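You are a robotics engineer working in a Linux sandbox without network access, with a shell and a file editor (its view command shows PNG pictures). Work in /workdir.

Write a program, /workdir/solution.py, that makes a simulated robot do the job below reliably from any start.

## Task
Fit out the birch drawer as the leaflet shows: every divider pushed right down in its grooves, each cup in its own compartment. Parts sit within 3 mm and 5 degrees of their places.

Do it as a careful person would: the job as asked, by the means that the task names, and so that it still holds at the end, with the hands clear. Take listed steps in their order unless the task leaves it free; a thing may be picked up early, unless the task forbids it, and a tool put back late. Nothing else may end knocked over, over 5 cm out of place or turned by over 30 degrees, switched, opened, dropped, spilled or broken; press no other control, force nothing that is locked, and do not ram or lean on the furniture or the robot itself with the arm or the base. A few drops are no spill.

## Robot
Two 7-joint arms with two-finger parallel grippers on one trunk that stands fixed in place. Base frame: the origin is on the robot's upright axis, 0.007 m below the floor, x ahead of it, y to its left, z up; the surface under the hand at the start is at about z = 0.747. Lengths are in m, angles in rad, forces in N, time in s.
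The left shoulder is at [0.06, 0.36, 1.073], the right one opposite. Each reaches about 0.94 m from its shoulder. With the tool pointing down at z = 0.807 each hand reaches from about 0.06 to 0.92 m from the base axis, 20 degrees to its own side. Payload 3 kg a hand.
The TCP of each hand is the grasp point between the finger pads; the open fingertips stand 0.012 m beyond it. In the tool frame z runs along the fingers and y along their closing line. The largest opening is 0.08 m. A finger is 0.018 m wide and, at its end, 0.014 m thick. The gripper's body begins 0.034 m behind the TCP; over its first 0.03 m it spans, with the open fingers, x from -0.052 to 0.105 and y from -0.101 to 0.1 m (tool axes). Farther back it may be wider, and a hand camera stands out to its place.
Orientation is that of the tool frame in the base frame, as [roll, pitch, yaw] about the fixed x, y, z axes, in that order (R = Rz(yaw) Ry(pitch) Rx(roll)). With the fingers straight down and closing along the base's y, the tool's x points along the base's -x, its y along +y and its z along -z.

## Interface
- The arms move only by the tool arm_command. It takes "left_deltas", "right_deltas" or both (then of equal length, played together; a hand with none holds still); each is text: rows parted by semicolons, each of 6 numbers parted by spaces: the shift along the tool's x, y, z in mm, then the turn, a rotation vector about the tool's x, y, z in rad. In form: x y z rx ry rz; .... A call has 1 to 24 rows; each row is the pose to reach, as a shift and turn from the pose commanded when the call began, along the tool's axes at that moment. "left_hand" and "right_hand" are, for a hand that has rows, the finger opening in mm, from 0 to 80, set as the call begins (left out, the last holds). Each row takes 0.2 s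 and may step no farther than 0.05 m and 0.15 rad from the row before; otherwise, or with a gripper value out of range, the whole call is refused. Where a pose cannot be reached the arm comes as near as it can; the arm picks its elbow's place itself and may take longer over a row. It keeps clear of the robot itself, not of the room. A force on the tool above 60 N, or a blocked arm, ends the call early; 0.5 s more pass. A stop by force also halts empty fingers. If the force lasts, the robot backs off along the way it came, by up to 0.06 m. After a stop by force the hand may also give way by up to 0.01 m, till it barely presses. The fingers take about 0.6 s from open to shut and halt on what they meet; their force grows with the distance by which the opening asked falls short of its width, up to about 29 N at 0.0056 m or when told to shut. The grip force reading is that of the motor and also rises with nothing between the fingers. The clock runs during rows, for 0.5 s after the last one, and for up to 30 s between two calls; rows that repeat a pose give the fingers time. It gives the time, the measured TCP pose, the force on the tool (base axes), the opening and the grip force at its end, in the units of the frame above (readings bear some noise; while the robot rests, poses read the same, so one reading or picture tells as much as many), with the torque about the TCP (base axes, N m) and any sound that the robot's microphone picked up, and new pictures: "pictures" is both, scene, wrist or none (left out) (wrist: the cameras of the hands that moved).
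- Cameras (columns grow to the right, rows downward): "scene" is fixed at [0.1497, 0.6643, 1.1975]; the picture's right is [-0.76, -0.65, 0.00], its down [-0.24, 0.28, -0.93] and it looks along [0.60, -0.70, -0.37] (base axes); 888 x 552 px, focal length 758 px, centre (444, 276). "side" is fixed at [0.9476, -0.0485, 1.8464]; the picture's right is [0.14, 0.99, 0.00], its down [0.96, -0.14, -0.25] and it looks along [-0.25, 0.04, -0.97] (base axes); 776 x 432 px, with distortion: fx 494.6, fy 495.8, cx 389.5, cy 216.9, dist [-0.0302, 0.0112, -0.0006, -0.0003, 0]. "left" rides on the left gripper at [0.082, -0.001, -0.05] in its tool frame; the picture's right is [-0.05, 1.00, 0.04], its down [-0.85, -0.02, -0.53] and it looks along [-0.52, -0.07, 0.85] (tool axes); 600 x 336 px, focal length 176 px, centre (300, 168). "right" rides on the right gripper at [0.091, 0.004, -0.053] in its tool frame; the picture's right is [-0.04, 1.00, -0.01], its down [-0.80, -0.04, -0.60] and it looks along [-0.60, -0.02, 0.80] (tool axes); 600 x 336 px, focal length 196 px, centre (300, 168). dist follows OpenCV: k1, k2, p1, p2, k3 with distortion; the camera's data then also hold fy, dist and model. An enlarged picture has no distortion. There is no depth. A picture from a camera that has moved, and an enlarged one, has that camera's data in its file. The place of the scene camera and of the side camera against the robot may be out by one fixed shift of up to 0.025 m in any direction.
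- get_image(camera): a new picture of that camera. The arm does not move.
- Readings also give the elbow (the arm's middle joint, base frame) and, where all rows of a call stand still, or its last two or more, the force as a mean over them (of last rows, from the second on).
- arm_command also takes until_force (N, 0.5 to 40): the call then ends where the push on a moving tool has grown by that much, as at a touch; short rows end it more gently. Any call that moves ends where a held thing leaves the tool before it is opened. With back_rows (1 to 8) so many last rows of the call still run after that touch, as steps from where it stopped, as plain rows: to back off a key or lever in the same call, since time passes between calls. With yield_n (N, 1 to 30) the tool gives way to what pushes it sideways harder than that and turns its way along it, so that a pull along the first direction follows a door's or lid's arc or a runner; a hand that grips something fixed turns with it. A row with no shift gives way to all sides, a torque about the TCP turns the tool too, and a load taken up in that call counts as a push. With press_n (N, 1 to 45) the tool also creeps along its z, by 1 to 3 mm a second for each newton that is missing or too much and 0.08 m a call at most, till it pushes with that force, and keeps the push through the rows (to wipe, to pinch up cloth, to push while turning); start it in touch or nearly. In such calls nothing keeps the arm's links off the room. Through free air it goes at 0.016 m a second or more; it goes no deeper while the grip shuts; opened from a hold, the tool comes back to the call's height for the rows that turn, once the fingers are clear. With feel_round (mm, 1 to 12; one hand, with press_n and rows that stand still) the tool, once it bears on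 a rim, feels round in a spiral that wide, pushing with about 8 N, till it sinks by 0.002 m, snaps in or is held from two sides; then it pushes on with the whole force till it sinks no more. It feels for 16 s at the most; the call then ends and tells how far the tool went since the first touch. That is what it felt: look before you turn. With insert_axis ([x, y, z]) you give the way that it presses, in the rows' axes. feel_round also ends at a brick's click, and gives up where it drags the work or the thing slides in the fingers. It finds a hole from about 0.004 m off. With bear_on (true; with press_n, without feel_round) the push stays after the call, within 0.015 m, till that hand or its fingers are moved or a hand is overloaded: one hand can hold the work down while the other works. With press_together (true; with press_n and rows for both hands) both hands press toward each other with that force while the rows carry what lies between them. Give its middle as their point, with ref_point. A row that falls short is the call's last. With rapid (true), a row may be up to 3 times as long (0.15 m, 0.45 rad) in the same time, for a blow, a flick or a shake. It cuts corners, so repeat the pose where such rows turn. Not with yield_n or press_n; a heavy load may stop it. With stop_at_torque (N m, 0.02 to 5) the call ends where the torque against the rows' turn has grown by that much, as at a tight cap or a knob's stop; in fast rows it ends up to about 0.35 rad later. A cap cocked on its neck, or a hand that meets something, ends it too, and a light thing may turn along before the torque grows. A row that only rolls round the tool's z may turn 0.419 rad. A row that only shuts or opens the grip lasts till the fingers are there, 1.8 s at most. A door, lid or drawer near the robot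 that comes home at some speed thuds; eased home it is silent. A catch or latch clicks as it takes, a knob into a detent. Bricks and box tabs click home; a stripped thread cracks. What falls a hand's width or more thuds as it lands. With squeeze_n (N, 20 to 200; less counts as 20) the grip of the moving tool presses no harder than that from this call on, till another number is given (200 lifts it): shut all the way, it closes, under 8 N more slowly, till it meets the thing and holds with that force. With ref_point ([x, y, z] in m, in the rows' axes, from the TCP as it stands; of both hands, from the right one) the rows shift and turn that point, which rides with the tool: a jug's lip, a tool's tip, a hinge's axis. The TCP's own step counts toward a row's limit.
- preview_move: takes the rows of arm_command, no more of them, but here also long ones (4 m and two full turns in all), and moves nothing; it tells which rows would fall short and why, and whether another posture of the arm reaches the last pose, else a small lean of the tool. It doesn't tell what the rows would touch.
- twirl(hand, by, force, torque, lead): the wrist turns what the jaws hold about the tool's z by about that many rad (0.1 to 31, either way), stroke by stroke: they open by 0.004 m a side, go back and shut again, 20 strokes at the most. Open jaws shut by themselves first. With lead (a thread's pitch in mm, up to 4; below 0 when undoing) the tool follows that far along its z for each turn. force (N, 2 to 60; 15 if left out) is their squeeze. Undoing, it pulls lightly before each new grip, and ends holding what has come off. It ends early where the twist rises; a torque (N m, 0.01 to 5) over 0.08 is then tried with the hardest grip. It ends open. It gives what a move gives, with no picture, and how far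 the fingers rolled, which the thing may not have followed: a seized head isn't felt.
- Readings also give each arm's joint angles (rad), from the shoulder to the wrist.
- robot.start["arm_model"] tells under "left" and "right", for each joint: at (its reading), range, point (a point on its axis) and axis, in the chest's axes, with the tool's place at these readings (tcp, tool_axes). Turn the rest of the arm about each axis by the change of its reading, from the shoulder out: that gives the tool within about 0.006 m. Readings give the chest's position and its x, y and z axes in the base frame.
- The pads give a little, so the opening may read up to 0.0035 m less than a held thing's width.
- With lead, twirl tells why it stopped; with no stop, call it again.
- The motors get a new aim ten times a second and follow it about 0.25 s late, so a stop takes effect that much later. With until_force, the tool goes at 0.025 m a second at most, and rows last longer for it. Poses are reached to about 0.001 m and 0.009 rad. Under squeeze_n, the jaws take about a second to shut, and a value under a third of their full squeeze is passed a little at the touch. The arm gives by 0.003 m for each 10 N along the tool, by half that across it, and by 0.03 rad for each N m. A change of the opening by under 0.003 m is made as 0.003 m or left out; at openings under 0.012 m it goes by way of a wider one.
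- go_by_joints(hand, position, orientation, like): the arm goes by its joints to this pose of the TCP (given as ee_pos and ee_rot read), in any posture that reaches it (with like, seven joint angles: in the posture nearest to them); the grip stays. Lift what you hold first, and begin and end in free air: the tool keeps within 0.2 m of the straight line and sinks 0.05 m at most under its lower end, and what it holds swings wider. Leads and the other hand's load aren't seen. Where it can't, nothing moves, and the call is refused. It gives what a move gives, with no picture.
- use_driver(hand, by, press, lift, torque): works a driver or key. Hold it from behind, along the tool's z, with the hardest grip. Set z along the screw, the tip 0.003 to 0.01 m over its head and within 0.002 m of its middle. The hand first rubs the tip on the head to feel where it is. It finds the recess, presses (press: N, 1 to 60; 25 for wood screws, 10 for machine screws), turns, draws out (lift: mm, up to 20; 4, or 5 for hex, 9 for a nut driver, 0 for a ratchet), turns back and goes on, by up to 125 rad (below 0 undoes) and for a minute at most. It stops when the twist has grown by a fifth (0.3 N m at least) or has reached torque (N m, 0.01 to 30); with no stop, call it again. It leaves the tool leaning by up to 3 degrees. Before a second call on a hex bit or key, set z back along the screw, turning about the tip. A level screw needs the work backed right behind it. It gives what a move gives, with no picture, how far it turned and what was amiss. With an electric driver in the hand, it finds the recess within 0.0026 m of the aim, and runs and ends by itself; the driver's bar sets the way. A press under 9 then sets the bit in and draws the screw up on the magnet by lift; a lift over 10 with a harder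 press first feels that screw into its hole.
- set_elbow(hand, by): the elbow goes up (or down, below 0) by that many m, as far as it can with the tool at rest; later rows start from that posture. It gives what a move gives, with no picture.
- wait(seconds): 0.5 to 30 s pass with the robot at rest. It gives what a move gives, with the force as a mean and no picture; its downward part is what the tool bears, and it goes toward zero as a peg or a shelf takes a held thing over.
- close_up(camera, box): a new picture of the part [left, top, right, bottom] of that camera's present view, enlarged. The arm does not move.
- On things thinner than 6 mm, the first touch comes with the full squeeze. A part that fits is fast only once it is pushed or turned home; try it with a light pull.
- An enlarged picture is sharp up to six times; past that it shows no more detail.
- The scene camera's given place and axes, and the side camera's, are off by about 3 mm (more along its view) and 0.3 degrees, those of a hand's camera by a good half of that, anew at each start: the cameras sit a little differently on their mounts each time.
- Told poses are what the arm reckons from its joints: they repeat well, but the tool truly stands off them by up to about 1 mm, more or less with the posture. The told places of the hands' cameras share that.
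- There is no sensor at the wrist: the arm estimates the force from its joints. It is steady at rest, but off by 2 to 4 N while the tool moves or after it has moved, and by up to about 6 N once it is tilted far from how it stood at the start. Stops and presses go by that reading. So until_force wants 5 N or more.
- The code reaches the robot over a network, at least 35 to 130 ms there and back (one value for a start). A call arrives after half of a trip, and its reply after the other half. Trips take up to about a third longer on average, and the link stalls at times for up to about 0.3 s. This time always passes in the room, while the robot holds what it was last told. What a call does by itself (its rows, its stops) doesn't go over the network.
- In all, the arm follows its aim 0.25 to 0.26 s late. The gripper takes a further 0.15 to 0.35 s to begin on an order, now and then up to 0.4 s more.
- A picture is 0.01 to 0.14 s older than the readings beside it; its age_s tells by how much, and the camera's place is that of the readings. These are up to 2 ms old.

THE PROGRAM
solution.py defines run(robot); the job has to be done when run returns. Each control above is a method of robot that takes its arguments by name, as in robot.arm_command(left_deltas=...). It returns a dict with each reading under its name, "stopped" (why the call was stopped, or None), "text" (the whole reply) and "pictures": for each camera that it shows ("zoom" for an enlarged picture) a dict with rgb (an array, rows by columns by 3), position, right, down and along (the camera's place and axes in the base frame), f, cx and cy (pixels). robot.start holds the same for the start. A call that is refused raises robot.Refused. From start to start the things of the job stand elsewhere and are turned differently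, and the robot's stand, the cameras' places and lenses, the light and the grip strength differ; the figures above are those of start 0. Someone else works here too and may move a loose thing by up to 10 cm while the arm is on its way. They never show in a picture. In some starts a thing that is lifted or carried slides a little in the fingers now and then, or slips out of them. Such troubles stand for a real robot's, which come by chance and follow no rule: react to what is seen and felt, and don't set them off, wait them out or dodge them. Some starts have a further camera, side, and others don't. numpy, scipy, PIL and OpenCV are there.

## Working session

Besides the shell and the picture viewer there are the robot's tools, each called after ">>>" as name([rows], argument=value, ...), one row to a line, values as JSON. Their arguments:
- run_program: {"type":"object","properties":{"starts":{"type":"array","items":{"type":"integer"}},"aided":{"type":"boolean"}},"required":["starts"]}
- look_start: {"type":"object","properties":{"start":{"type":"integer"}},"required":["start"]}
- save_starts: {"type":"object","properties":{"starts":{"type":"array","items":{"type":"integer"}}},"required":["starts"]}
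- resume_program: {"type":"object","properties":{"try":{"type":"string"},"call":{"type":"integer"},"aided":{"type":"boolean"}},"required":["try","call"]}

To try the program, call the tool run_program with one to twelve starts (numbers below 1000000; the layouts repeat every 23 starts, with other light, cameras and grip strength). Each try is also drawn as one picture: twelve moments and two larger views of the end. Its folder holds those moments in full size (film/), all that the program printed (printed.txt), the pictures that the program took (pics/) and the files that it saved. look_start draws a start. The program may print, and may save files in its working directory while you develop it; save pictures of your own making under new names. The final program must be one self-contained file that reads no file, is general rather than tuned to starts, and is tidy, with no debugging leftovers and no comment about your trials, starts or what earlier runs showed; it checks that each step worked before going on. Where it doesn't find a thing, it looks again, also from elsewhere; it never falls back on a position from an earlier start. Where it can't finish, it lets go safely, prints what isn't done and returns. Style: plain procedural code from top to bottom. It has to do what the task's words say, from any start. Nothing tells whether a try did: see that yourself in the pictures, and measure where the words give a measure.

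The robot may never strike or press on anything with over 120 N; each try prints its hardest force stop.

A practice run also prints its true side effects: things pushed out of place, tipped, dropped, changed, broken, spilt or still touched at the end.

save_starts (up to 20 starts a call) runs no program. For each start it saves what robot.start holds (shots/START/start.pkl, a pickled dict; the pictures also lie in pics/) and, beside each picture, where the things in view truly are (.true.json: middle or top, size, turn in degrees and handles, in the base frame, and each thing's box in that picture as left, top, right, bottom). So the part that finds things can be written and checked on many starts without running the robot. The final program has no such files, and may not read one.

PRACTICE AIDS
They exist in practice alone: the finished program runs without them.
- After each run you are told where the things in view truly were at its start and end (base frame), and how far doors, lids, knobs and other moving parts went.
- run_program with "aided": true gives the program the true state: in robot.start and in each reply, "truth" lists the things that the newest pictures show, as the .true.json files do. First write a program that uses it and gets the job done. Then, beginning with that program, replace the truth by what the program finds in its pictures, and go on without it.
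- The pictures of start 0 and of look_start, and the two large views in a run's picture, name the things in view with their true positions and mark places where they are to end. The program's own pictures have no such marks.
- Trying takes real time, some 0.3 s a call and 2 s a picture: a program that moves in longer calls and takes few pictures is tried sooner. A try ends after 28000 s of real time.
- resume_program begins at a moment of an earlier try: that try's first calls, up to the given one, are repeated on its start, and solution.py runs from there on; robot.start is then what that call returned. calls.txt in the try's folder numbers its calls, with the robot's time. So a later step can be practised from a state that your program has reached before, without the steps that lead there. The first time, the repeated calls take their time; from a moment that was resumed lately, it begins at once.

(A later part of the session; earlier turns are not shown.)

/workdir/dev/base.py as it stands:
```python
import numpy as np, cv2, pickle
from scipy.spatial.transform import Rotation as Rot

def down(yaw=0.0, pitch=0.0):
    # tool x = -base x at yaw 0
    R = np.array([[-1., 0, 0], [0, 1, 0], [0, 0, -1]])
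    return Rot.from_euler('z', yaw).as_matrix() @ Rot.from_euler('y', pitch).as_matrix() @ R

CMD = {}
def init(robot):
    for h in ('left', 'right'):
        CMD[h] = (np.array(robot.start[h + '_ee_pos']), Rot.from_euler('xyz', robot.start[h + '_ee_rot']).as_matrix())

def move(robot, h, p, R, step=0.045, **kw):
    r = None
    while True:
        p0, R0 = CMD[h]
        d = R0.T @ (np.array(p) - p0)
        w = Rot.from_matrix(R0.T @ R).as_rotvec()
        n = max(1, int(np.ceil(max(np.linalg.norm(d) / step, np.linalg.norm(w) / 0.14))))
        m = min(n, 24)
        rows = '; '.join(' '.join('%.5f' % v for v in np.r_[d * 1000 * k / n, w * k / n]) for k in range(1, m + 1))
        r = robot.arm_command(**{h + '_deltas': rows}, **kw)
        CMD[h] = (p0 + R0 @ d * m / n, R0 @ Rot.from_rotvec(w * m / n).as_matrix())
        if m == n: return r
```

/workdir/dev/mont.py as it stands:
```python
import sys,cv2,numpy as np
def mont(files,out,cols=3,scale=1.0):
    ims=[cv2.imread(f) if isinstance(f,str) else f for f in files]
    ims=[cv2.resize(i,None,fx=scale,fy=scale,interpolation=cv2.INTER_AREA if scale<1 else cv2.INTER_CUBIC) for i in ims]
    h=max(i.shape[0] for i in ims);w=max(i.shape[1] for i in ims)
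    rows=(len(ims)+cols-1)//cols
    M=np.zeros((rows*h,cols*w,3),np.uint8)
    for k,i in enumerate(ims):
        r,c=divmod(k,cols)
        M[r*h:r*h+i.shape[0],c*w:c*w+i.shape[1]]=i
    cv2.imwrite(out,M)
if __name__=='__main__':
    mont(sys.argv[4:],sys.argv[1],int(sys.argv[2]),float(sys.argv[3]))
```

```bash
cd /workdir && ls runs/002_start0 runs/002_start0/pics; head -c 2500 runs/002_start0/printed.txt; python3 dev/mont.py dev/m.png 2 1.0 $(ls runs/002_start0/pics/*.png | grep -v 000_)
```

```text
runs/002_start0:
calls.txt
film
film.png
pics
printed.txt
solution.py

runs/002_start0/pics:
000_left.json
000_left.png
000_right.json
000_right.png
000_scene.json
000_scene.png
000_side.json
000_side.png
002_left.json
002_left.png
003_zoom.json
003_zoom.png
004_zoom.json
004_zoom.png
005_zoom.json
005_zoom.png
006_zoom.json
006_zoom.png
008_zoom.json
008_zoom.png
009_zoom.json
009_zoom.png
010_zoom.json
010_zoom.png
[{'name': 'birch drawer', 'centre': [0.682, 0.014, 0.775], 'size': [0.374, 0.244, 0.056], 'yaw': -88.0, 'tilt': 0, 'foot_top_z': [0.747, 0.803]}, {'name': 'long drawer rail', 'centre': [0.849, 0.003, 0.773], 'size': [0.356, 0.009, 0.042], 'yaw': 94.0, 'tilt': 0, 'foot_top_z': [0.753, 0.794]}, {'name': 'grooved divider', 'centre': [0.729, 0.385, 0.773], 'size': [0.154, 0.009, 0.042], 'yaw': -169.0, 'tilt': 0, 'foot_top_z': [0.753, 0.794]}, {'name': 'grooved divider', 'centre': [0.737, 0.344, 0.773], 'size': [0.154, 0.009, 0.042], 'yaw': -169.0, 'tilt': 0, 'foot_top_z': [0.753, 0.794]}, {'name': 'grooved divider', 'centre': [0.745, 0.303, 0.773], 'size': [0.154, 0.009, 0.042], 'yaw': -169.0, 'tilt': 0, 'foot_top_z': [0.753, 0.794]}, {'name': 'grooved divider', 'centre': [0.753, 0.262, 0.773], 'size': [0.154, 0.009, 0.042], 'yaw': -169.0, 'tilt': 0, 'foot_top_z':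 [0.753, 0.794]}, {'name': 'short divider', 'centre': [0.554, -0.254, 0.773], 'size': [0.068, 0.009, 0.042], 'yaw': -101.0, 'tilt': 0, 'foot_top_z': [0.753, 0.794]}, {'name': 'short divider', 'centre': [0.592, -0.261, 0.773], 'size': [0.068, 0.009, 0.042], 'yaw': -101.0, 'tilt': 0, 'foot_top_z': [0.753, 0.794]}, {'name': 'short divider', 'centre': [0.63, -0.269, 0.773], 'size': [0.068, 0.009, 0.042], 'yaw': -101.0, 'tilt': 0, 'foot_top_z': [0.753, 0.794]}, {'name': 'short divider', 'centre': [0.668, -0.276, 0.773], 'size': [0.068, 0.009, 0.042], 'yaw': -101.0, 'tilt': 0, 'foot_top_z': [0.753, 0.794]}, {'name': 'short divider', 'centre': [0.707, -0.284, 0.773], 'size': [0.068, 0.009, 0.042], 'yaw': -101.0, 'tilt': 0, 'foot_top_z': [0.753, 0.794]}, {'name': 'short divider', 'centre': [0.745, -0.291, 0.773], 'size': [0.068, 0.009, 0.042], 'yaw': -101.0, 'tilt': 0, 'foot_top_z': [0.753, 0.794]}, {'name': 'short divider', 'centre': [0.783, -0.298, 0.773], 'size': [0.068, 0.009, 0.042], 'yaw': -101.0, 'tilt': 0, 'foot_top_z': [0.753, 0.794]}, {'name': 'white organizer cup', 'centre': [0.654, -0.386, 0.776], 'size': [0.054, 0.052, 0.057], 'yaw': -106.0, 'tilt': 0, 'foot_top_z': [0.747, 0.804]}, {'name': 'blue organizer cup', 'centre': [0.944, -0.441, 0.776], 'size': [0.054, 0.052, 0.057], 'yaw': -52.0, 'tilt': 0, 'foot_top_z': [0.747, 0.804]}, {'name': 'red organizer cup', 'centre': [0.798, -0.437, 0.776], 'size': [0.054, 0.052, 0.057], 'yaw': -105.0, 'tilt': 0, 'foot_top_z': [0.747, 0.804]}]
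time_s: 1.6
left_ee_pos: [0.7994, 0.0293, 1.0505]
left_ee_rot: [-3.141, 0.347, -3.14]
left_force: [-2.1, 1.3, -0.8]
l
```

View /workdir/dev/m.png

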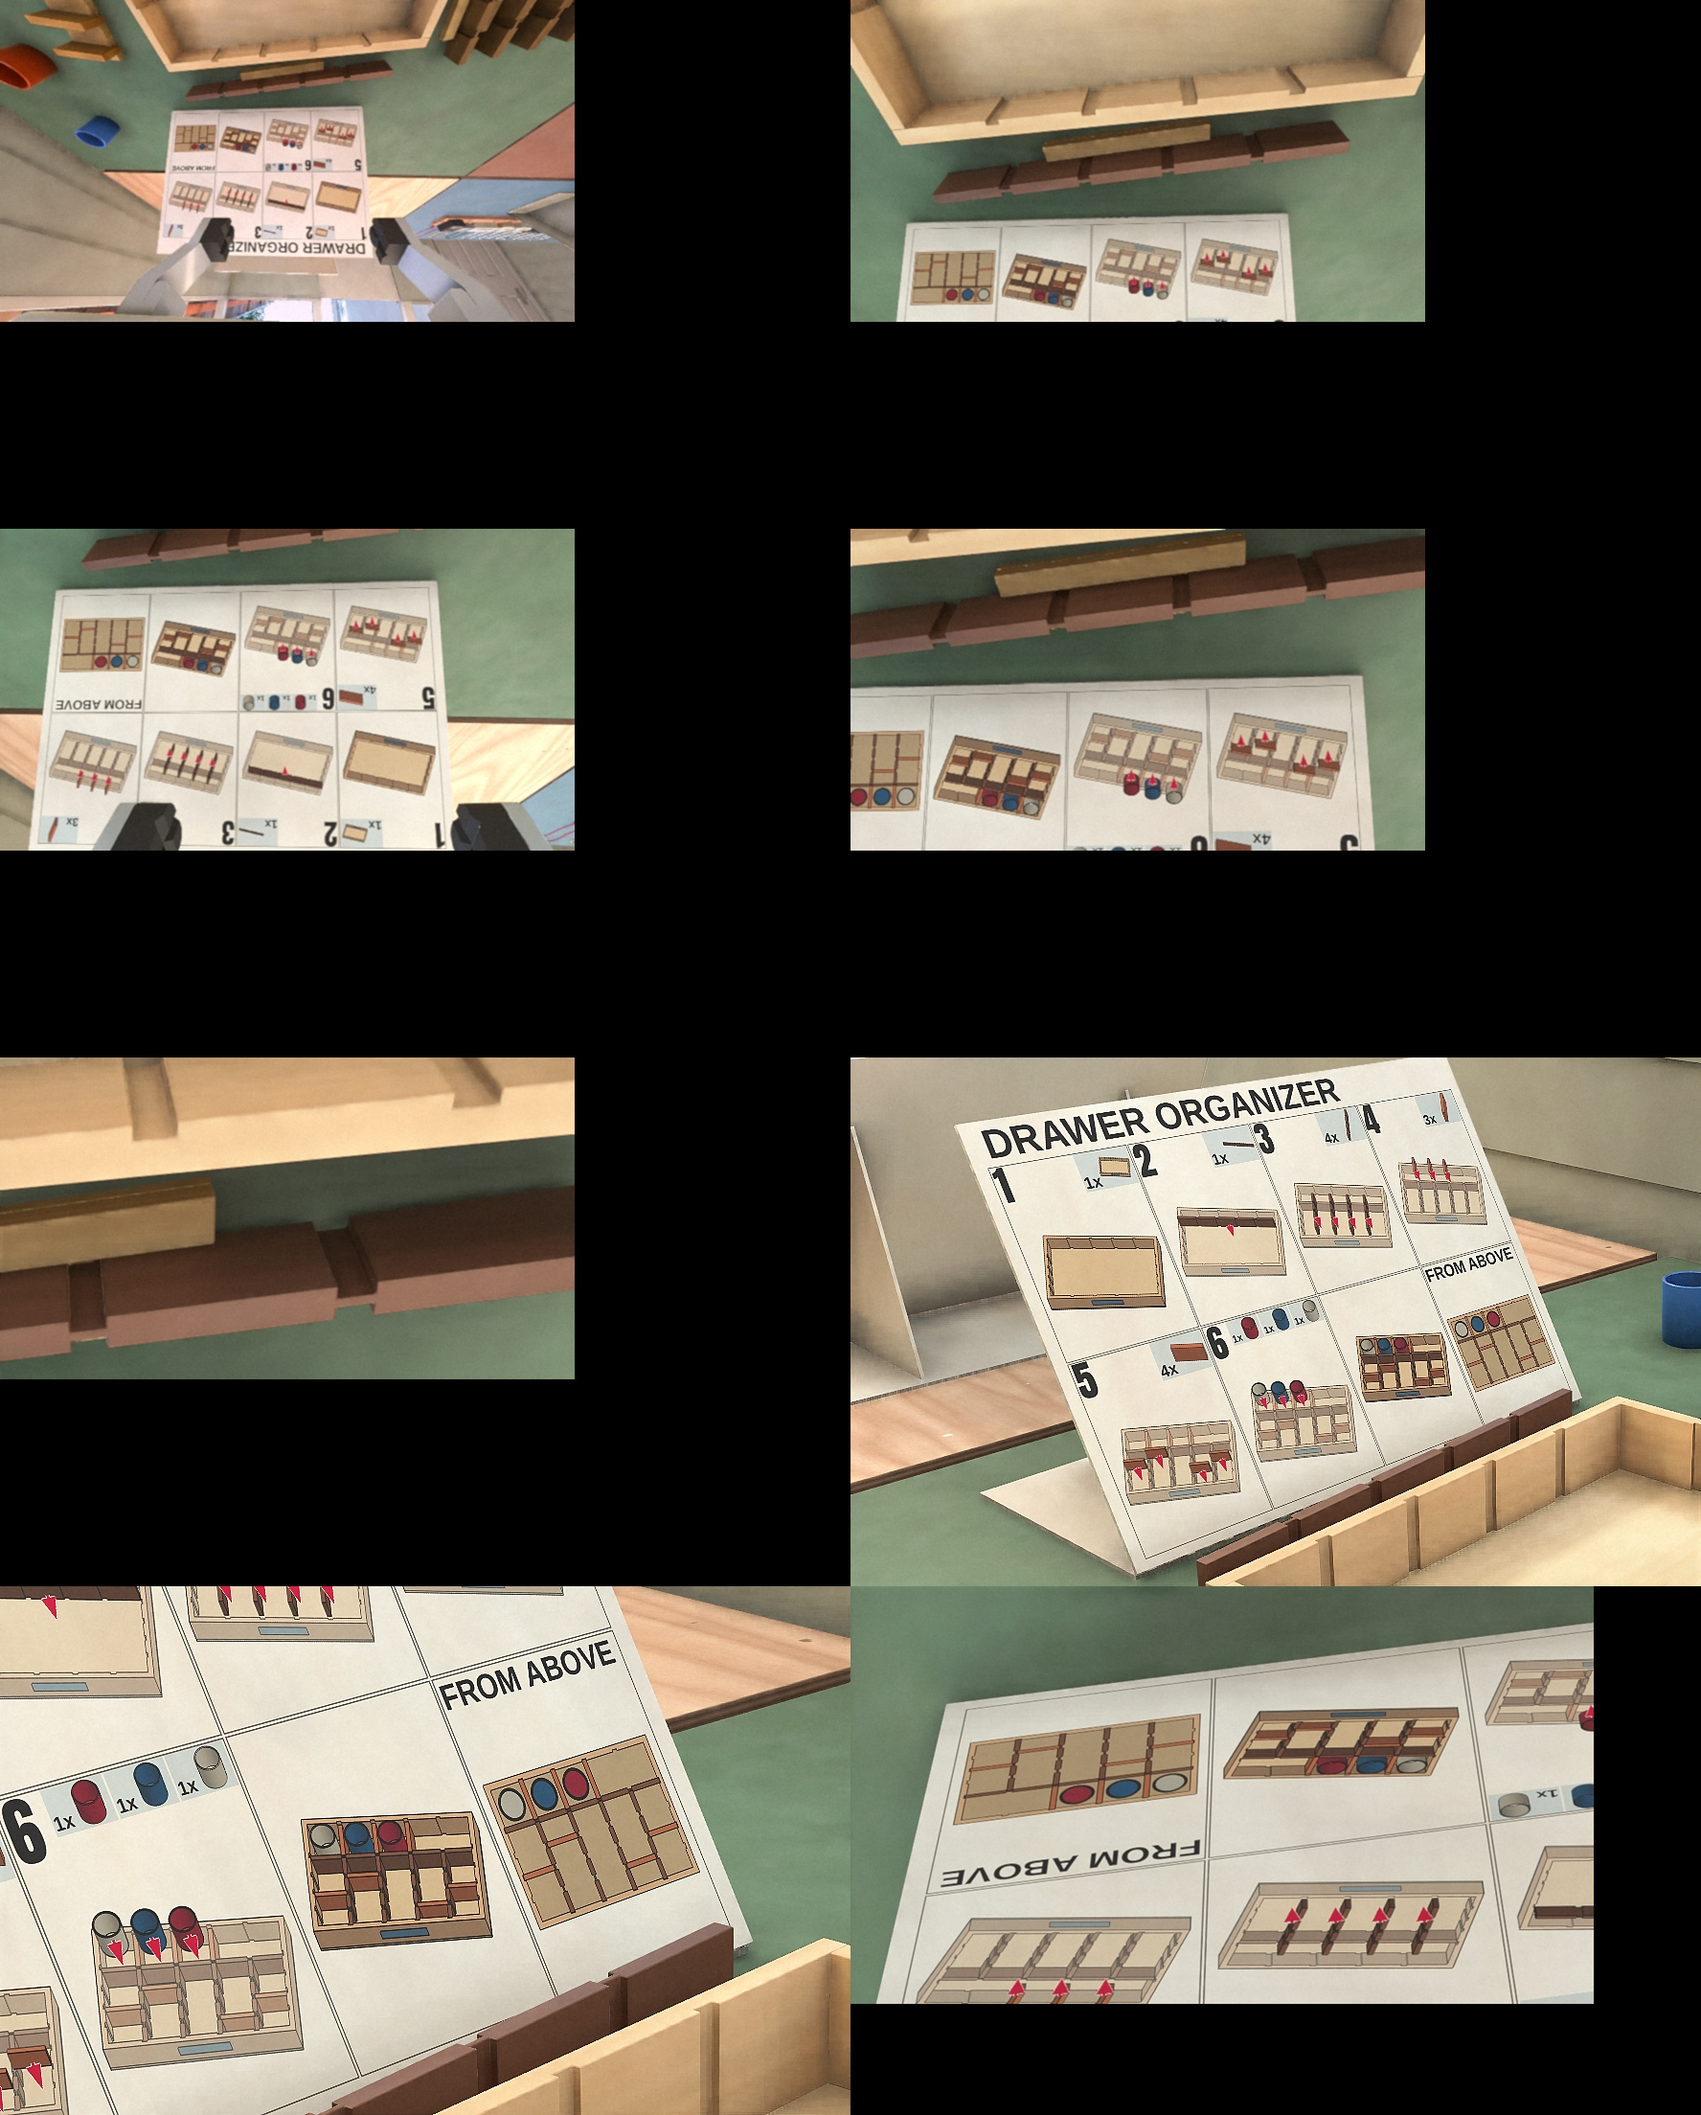

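View /workdir/runs/002_start0/film.png

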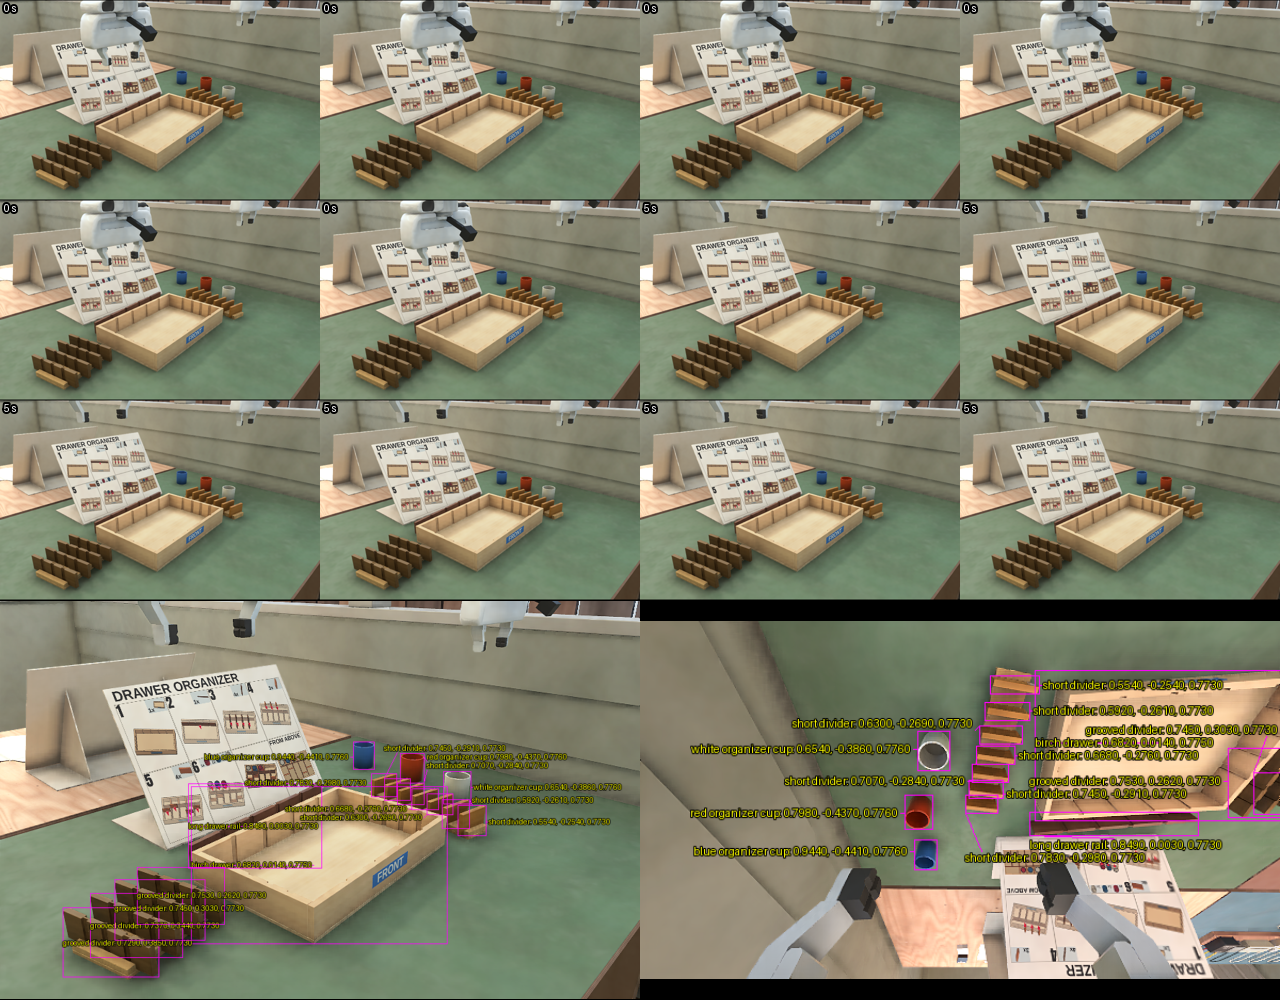

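```bash
cd /workdir && cat > dev/t1.py <<'EOF'
import json,pickle,glob,numpy as np
for i in range(12):
    s=pickle.load(open(f'shots/{i}/start.pkl','rb'))
    th={}
    for f in glob.glob(f'shots/{i}/pics/*.true.json'):
        for t in json.load(open(f))['things']:
            th[(t['name'],tuple(t['centre']))]=t
    print('---',i, s['left_ee_pos'],s['right_ee_pos'],s['left_ee_rot'],s['chest position'],{k:(v['rgb'].shape[:2],v['f'],'dist' in v) for k,v in s['pictures'].items()})
    seen=set()
    for (n,c),t in sorted(th.items()):
        if n in seen: continue
        seen.add(n)
        al=[x['centre'] for (m,_),x in th.items() if m==n]
        print('  ',n[:14],len(al),np.round(np.mean(al,0),3),t['size'],t['yaw'],t['tilt'],t['foot_top_z'])
EOF
python3 dev/t1.py | cut -c1-260
```

```text
--- 0 [0.6709, 0.1964, 1.0374] [0.594, -0.34, 1.0871] [-3.142, 0.0, -3.141] [0.0001, 0.0001, 1.0729] {'scene': ((552, 888), 758.3, False), 'right': ((336, 600), 196.1, False), 'left': ((336, 600), 176.3, False), 'side': ((432, 776), 494.6, True)}
   birch drawer 1 [0.682 0.014 0.775] [0.374, 0.244, 0.056] -88.0 0 [0.747, 0.803]
   blue organizer 1 [ 0.944 -0.441  0.776] [0.054, 0.052, 0.057] -52.0 0 [0.747, 0.804]
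   grooved divide 4 [0.741 0.324 0.773] [0.154, 0.009, 0.042] -169.0 0 [0.753, 0.794]
   long drawer ra 1 [0.849 0.003 0.773] [0.356, 0.009, 0.042] 94.0 0 [0.753, 0.794]
   red organizer  1 [ 0.798 -0.437  0.776] [0.054, 0.052, 0.057] -105.0 0 [0.747, 0.804]
   short divider 7 [ 0.668 -0.276  0.773] [0.068, 0.009, 0.042] -101.0 0 [0.753, 0.794]
   white organize 1 [ 0.654 -0.386  0.776] [0.054, 0.052, 0.057] -106.0 0 [0.747, 0.804]
--- 1 [0.4831, 0.0456, 1.0073] [0.5505, -0.4202, 1.0285] [-3.141, 0.0, 3.141] [0.0, 0.0, 1.0731] {'scene': ((552, 888), 758.3, False), 'right': ((336, 600), 180.2, False), 'left': ((336, 600), 183.8, False), 'side': ((432, 776), 566.4, True)}
   birch drawer 1 [ 0.692 -0.081  0.772] [0.435, 0.284, 0.066] -101.0 0 [0.739, 0.805]
   blue organizer 1 [ 0.756 -0.498  0.773] [0.062, 0.061, 0.067] -47.0 0 [0.739, 0.806]
   grooved divide 4 [0.738 0.262 0.77 ] [0.18, 0.011, 0.048] 165.0 0 [0.746, 0.794]
   long drawer ra 1 [ 0.9   -0.136  0.77 ] [0.415, 0.011, 0.048] 90.0 0 [0.746, 0.794]
   red organizer  1 [ 0.638 -0.481  0.773] [0.062, 0.061, 0.067] -141.0 0 [0.739, 0.806]
   short divider 7 [ 0.673 -0.366  0.77 ] [0.079, 0.011, 0.048] -100.0 0 [0.746, 0.794]
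   white organize 1 [ 0.885 -0.509  0.773] [0.062, 0.061, 0.067] -124.0 0 [0.739, 0.806]
--- 2 [0.4087, 0.0371, 1.085] [0.519, -0.3318, 1.1005] [-3.14, 0.0, 3.142] [0.0, 0.0001, 1.0731] {'scene': ((552, 888), 758.3, False), 'right': ((336, 600), 199.5, False), 'left': ((336, 600), 182.1, False), 'side': ((432, 776), 433.0, True)}
   birch drawer 1 [ 0.63  -0.035  0.775] [0.405, 0.264, 0.061] -91.0 0 [0.744, 0.805]
   blue organizer 1 [ 0.731 -0.498  0.775] [0.058, 0.057, 0.062] 107.0 0 [0.744, 0.806]
   grooved divide 4 [0.677 0.298 0.773] [0.167, 0.01, 0.045] -25.0 0 [0.75, 0.795]
   long drawer ra 1 [0.873 0.006 0.773] [0.386, 0.01, 0.045] 88.0 0 [0.75, 0.795]
   red organizer  1 [ 0.862 -0.449  0.775] [0.058, 0.057, 0.062] -101.0 0 [0.744, 0.806]
   short divider 7 [ 0.677 -0.338  0.773] [0.073, 0.01, 0.045] -94.0 0 [0.75, 0.795]
   white organize 1 [ 0.648 -0.429  0.775] [0.058, 0.057, 0.062] -104.0 0 [0.744, 0.806]
--- 3 [0.4094, 0.0346, 1.0589] [0.4328, -0.2758, 1.0307] [-3.142, 0.0, 3.142] [-0.0001, -0.0, 1.073] {'scene': ((552, 888), 758.3, False), 'right': ((336, 600), 206.5, False), 'left': ((336, 600), 166.6, False), 'side': ((432, 776), 475.8, True)}
   birch drawer 1 [ 0.667 -0.056  0.765] [0.389, 0.254, 0.059] 89.0 0 [0.736, 0.795]
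   blue organizer 1 [ 0.891 -0.329  0.766] [0.056, 0.054, 0.06] 24.0 0 [0.736, 0.796]
   grooved divide 4 [0.651 0.25  0.763] [0.161, 0.01, 0.043] 178.0 0 [0.742, 0.785]
   long drawer ra 1 [0.86  0.047 0.763] [0.371, 0.01, 0.043] 93.0 0 [0.742, 0.785]
   red organizer  1 [ 0.604 -0.437  0.766] [0.056, 0.054, 0.06] -91.0 0 [0.736, 0.796]
   short divider 7 [ 0.654 -0.314  0.763] [0.07, 0.01, 0.043] -92.0 0 [0.742, 0.785]
   white organize 1 [ 0.765 -0.447  0.766] [0.056, 0.054, 0.06] -123.0 0 [0.736, 0.796]
--- 4 [0.4639, 0.4746, 0.9902] [0.3911, -0.4098, 1.0922] [3.14, -0.002, -3.14] [-0.0001, -0.0001, 1.0731] {'scene': ((552, 888), 758.3, False), 'right': ((336, 600), 190.2, False), 'left': ((336, 600), 179.0, False), 'side': ((432, 776), 606.9, True)}
   birch drawer 1 [ 0.668 -0.221  0.768] [0.404, 0.264, 0.061] -94.0 0 [0.738, 0.799]
   blue organizer 1 [ 0.646 -0.656  0.769] [0.058, 0.057, 0.062] -162.0 0 [0.738, 0.8]
   grooved divide 4 [0.821 0.119 0.766] [0.167, 0.01, 0.045] 154.0 0 [0.744, 0.789]
   long drawer ra 1 [ 0.856 -0.26   0.766] [0.385, 0.01, 0.045] 81.0 0 [0.744, 0.789]
   red organizer  1 [ 0.516 -0.569  0.769] [0.058, 0.057, 0.062] -23.0 0 [0.738, 0.8]
   short divider 7 [ 0.658 -0.506  0.766] [0.073, 0.01, 0.045] -104.0 0 [0.744, 0.789]
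   white organize 1 [ 0.842 -0.599  0.769] [0.058, 0.057, 0.062] -78.0 0 [0.738, 0.8]
--- 5 [0.6196, 0.0146, 1.0907] [0.4532, -0.395, 1.0808] [3.141, 0.0, -3.142] [0.0001, 0.0, 1.073] {'scene': ((552, 888), 758.3, False), 'right': ((336, 600), 167.3, False), 'left': ((336, 600), 210.4, False), 'side': ((432, 776), 583.2, True)}
   birch drawer 1 [ 0.7   -0.107  0.773] [0.378, 0.247, 0.057] -95.0 0 [0.744, 0.801]
   blue organizer 1 [ 0.85  -0.571  0.773] [0.054, 0.053, 0.058] -155.0 0 [0.744, 0.802]
   grooved divide 4 [0.771 0.266 0.771] [0.156, 0.009, 0.042] 156.0 0 [0.75, 0.792]
   long drawer ra 1 [ 0.871 -0.131  0.771] [0.361, 0.009, 0.042] 88.0 0 [0.75, 0.792]
   red organizer  1 [ 0.741 -0.49   0.773] [0.054, 0.053, 0.058] -115.0 0 [0.744, 0.802]
   short divider 7 [ 0.696 -0.363  0.771] [0.068, 0.009, 0.042] -95.0 0 [0.75, 0.792]
   white organize 1 [ 0.568 -0.466  0.773] [0.054, 0.053, 0.058] -83.0 0 [0.744, 0.802]
--- 6 [0.5614, 0.1557, 1.0489] [0.5415, -0.3738, 1.0689] [3.142, 0.0, -3.141] [0.0, 0.0002, 1.073] {'scene': ((552, 888), 758.3, False), 'right': ((336, 600), 209.8, False), 'left': ((336, 600), 177.0, False), 'side': ((432, 776), 429.0, True)}
   birch drawer 1 [0.617 0.023 0.775] [0.406, 0.265, 0.061] -87.0 0 [0.744, 0.806]
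   blue organizer 1 [ 0.622 -0.419  0.775] [0.058, 0.057, 0.062] 13.0 0 [0.744, 0.807]
   grooved divide 4 [0.675 0.363 0.773] [0.168, 0.01, 0.045] 138.0 0 [0.75, 0.795]
   long drawer ra 1 [ 0.84  -0.038  0.773] [0.387, 0.01, 0.045] 100.0 0 [0.75, 0.795]
   red organizer  1 [ 0.912 -0.404  0.775] [0.058, 0.057, 0.062] -82.0 0 [0.744, 0.807]
   short divider 7 [ 0.658 -0.295  0.773] [0.073, 0.01, 0.045] -93.0 0 [0.75, 0.795]
   white organize 1 [ 0.752 -0.402  0.775] [0.058, 0.057, 0.062] -91.0 0 [0.744, 0.807]
--- 7 [0.5468, 0.1506, 1.0391] [0.5933, -0.3462, 1.0517] [-3.141, 0.0, -3.142] [0.0002, 0.0, 1.073] {'scene': ((552, 888), 742.3, False), 'right': ((336, 600), 186.2, False), 'left': ((336, 600), 201.1, False), 'side': ((432, 776), 551.4, True)}
   birch drawer 1 [0.644 0.011 0.779] [0.388, 0.254, 0.059] 100.0 0 [0.75, 0.808]
   blue organizer 1 [ 0.509 -0.278  0.779] [0.056, 0.054, 0.06] 130.0 0 [0.75, 0.809]
   grooved divide 4 [0.72  0.371 0.777] [0.16, 0.01, 0.043] 164.0 0 [0.755, 0.799]
   long drawer ra 1 [ 0.88  -0.02   0.777] [0.37, 0.01, 0.043] 84.0 0 [0.755, 0.799]
   red organizer  1 [ 0.92  -0.357  0.779] [0.056, 0.054, 0.06] -57.0 0 [0.75, 0.809]
   short divider 7 [ 0.727 -0.286  0.777] [0.07, 0.01, 0.043] -91.0 0 [0.755, 0.799]
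   white organize 1 [ 0.783 -0.445  0.779] [0.056, 0.054, 0.06] -82.0 0 [0.75, 0.809]
--- 8 [0.6655, 0.1807, 1.0611] [0.5243, -0.369, 1.0994] [-3.141, 0.0, 3.141] [0.0001, -0.0, 1.073] {'scene': ((552, 888), 753.9, False), 'right': ((336, 600), 177.0, False), 'left': ((336, 600), 200.7, False), 'side': ((432, 776), 589.0, True)}
   birch drawer 1 [ 0.666 -0.002  0.774] [0.431, 0.281, 0.065] -98.0 0 [0.741, 0.806]
   blue organizer 1 [ 0.732 -0.391  0.774] [0.062, 0.06, 0.066] -128.0 0 [0.741, 0.807]
   grooved divide 4 [0.812 0.354 0.772] [0.178, 0.011, 0.048] 163.0 0 [0.748, 0.796]
   long drawer ra 1 [ 0.887 -0.006  0.772] [0.41, 0.011, 0.048] 79.0 0 [0.748, 0.796]
   red organizer  1 [ 0.567 -0.411  0.774] [0.062, 0.06, 0.066] 6.0 0 [0.741, 0.807]
   short divider 7 [ 0.7   -0.294  0.772] [0.078, 0.011, 0.048] -99.0 0 [0.748, 0.796]
   white organize 1 [ 0.942 -0.386  0.774] [0.062, 0.06, 0.066] -118.0 0 [0.741, 0.807]
--- 9 [0.4088, 0.0371, 1.1011] [0.4766, -0.306, 1.0512] [-3.141, 0.0, 3.142] [-0.0001, -0.0002, 1.073] {'scene': ((552, 888), 729.8, False), 'right': ((336, 600), 195.5, False), 'left': ((336, 600), 180.4, False), 'side': ((432, 776), 577.4, True)}
   birch drawer 1 [ 0.666 -0.055  0.777] [0.419, 0.274, 0.063] -90.0 0 [0.746, 0.809]
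   blue organizer 1 [ 0.637 -0.476  0.778] [0.06, 0.059, 0.064] -40.0 0 [0.746, 0.81]
   grooved divide 4 [0.636 0.285 0.775] [0.173, 0.01, 0.047] 142.0 0 [0.752, 0.799]
   long drawer ra 1 [ 0.878 -0.012  0.775] [0.4, 0.01, 0.047] 94.0 0 [0.752, 0.799]
   red organizer  1 [ 0.955 -0.438  0.778] [0.06, 0.059, 0.064] -64.0 0 [0.746, 0.81]
   short divider 7 [ 0.711 -0.34   0.775] [0.076, 0.01, 0.047] -90.0 0 [0.752, 0.799]
   white organize 1 [ 0.745 -0.435  0.778] [0.06, 0.059, 0.064] -93.0 0 [0.746, 0.81]
--- 10 [0.5403, 0.0398, 0.9948] [0.4559, -0.3272, 1.0515] [3.142, 0.0, -3.142] [0.0002, -0.0001, 1.073] {'scene': ((552, 888), 734.7, False), 'right': ((336, 600), 170.7, False), 'left': ((336, 600), 179.7, False), 'side': ((432, 776), 422.8, True)}
   birch drawer 1 [ 0.646 -0.02   0.763] [0.407, 0.266, 0.061] -95.0 0 [0.732, 0.794]
   blue organizer 1 [ 0.788 -0.405  0.764] [0.058, 0.057, 0.062] -5.0 0 [0.732, 0.795]
   grooved divide 4 [0.712 0.315 0.761] [0.168, 0.01, 0.045] 179.0 0 [0.738, 0.784]
   long drawer ra 1 [0.874 0.018 0.761] [0.388, 0.01, 0.045] 95.0 0 [0.738, 0.784]
   red organizer  1 [ 0.679 -0.471  0.764] [0.058, 0.057, 0.062] -61.0 0 [0.732, 0.795]
   short divider 7 [ 0.566 -0.31   0.761] [0.074, 0.01, 0.045] -94.0 0 [0.738, 0.784]
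   white organize 1 [ 0.785 -0.329  0.764] [0.058, 0.057, 0.062] -82.0 0 [0.732, 0.795]
--- 11 [0.5364, 0.2056, 1.0466] [0.6008, -0.3525, 1.051] [3.141, 0.0, 3.142] [-0.0, 0.0, 1.0729] {'scene': ((552, 888), 670.1, False), 'right': ((336, 600), 189.5, False), 'left': ((336, 600), 177.1, False), 'side': ((432, 776), 368.4, True)}
   birch drawer 1 [0.706 0.026 0.779] [0.43, 0.281, 0.065] -96.0 0 [0.747, 0.812]
   blue organizer 1 [ 0.712 -0.382  0.78 ] [0.062, 0.06, 0.066] -167.0 0 [0.747, 0.813]
   grooved divide 4 [0.684 0.4   0.777] [0.178, 0.011, 0.048] 173.0 0 [0.753, 0.801]
   long drawer ra 1 [0.913 0.08  0.777] [0.41, 0.011, 0.048] 77.0 0 [0.753, 0.801]
   red organizer  1 [ 0.632 -0.348  0.78 ] [0.062, 0.06, 0.066] -102.0 0 [0.747, 0.813]
   short divider 7 [ 0.712 -0.263  0.777] [0.078, 0.011, 0.048] -95.0 0 [0.753, 0.801]
   white organize 1 [ 0.868 -0.378  0.78 ] [0.062, 0.06, 0.066] -92.0 0 [0.747, 0.813]
```

```bash
cd /workdir && cat >> dev/base.py <<'EOF'

def project(c, P):
    d = np.asarray(P, float) - c['position']
    z = d @ c['along']
    return np.stack([c['cx'] + c['f'] * (d @ c['right']) / z, c['cy'] + c['f'] * (d @ c['down']) / z], -1)

def zoom_on(robot, h, c, P, k):
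    u, v = project(c, P)
    H, W = c['rgb'].shape[:2]
    w, hh = W / k, H / k
    l = min(max(u - w / 2, 0), W - w); t = min(max(v - hh / 2, 0), H - hh)
    return robot.close_up(camera=h, box=[l, t, l + w, t + hh])['pictures']['zoom']
EOF
cat dev/base.py > solution.py; cat >> solution.py <<'EOF'
def run(robot):
    init(robot)
    T = {t['name']: t for t in robot.start['truth']}
    d = np.array(T['birch drawer']['centre'])
    move(robot, 'right', [0.62, -0.42, 1.10], down(0, 0.35))
    move(robot, 'left', [0.62, 0.15, 1.10], down(0, 0.35))
    robot.wait(seconds=0.5)
    robot.get_image(camera='left')
    robot.get_image(camera='right')
    r = move(robot, 'left', [0.80, d[1], 1.05], down(0, -0.2))
    robot.wait(seconds=0.5)
    c = robot.get_image(camera='left')['pictures']['left']
    zoom_on(robot, 'left', c, [1.0, d[1]-0.05, 0.82], 2.5)
EOF
```

```text
(no output)
```

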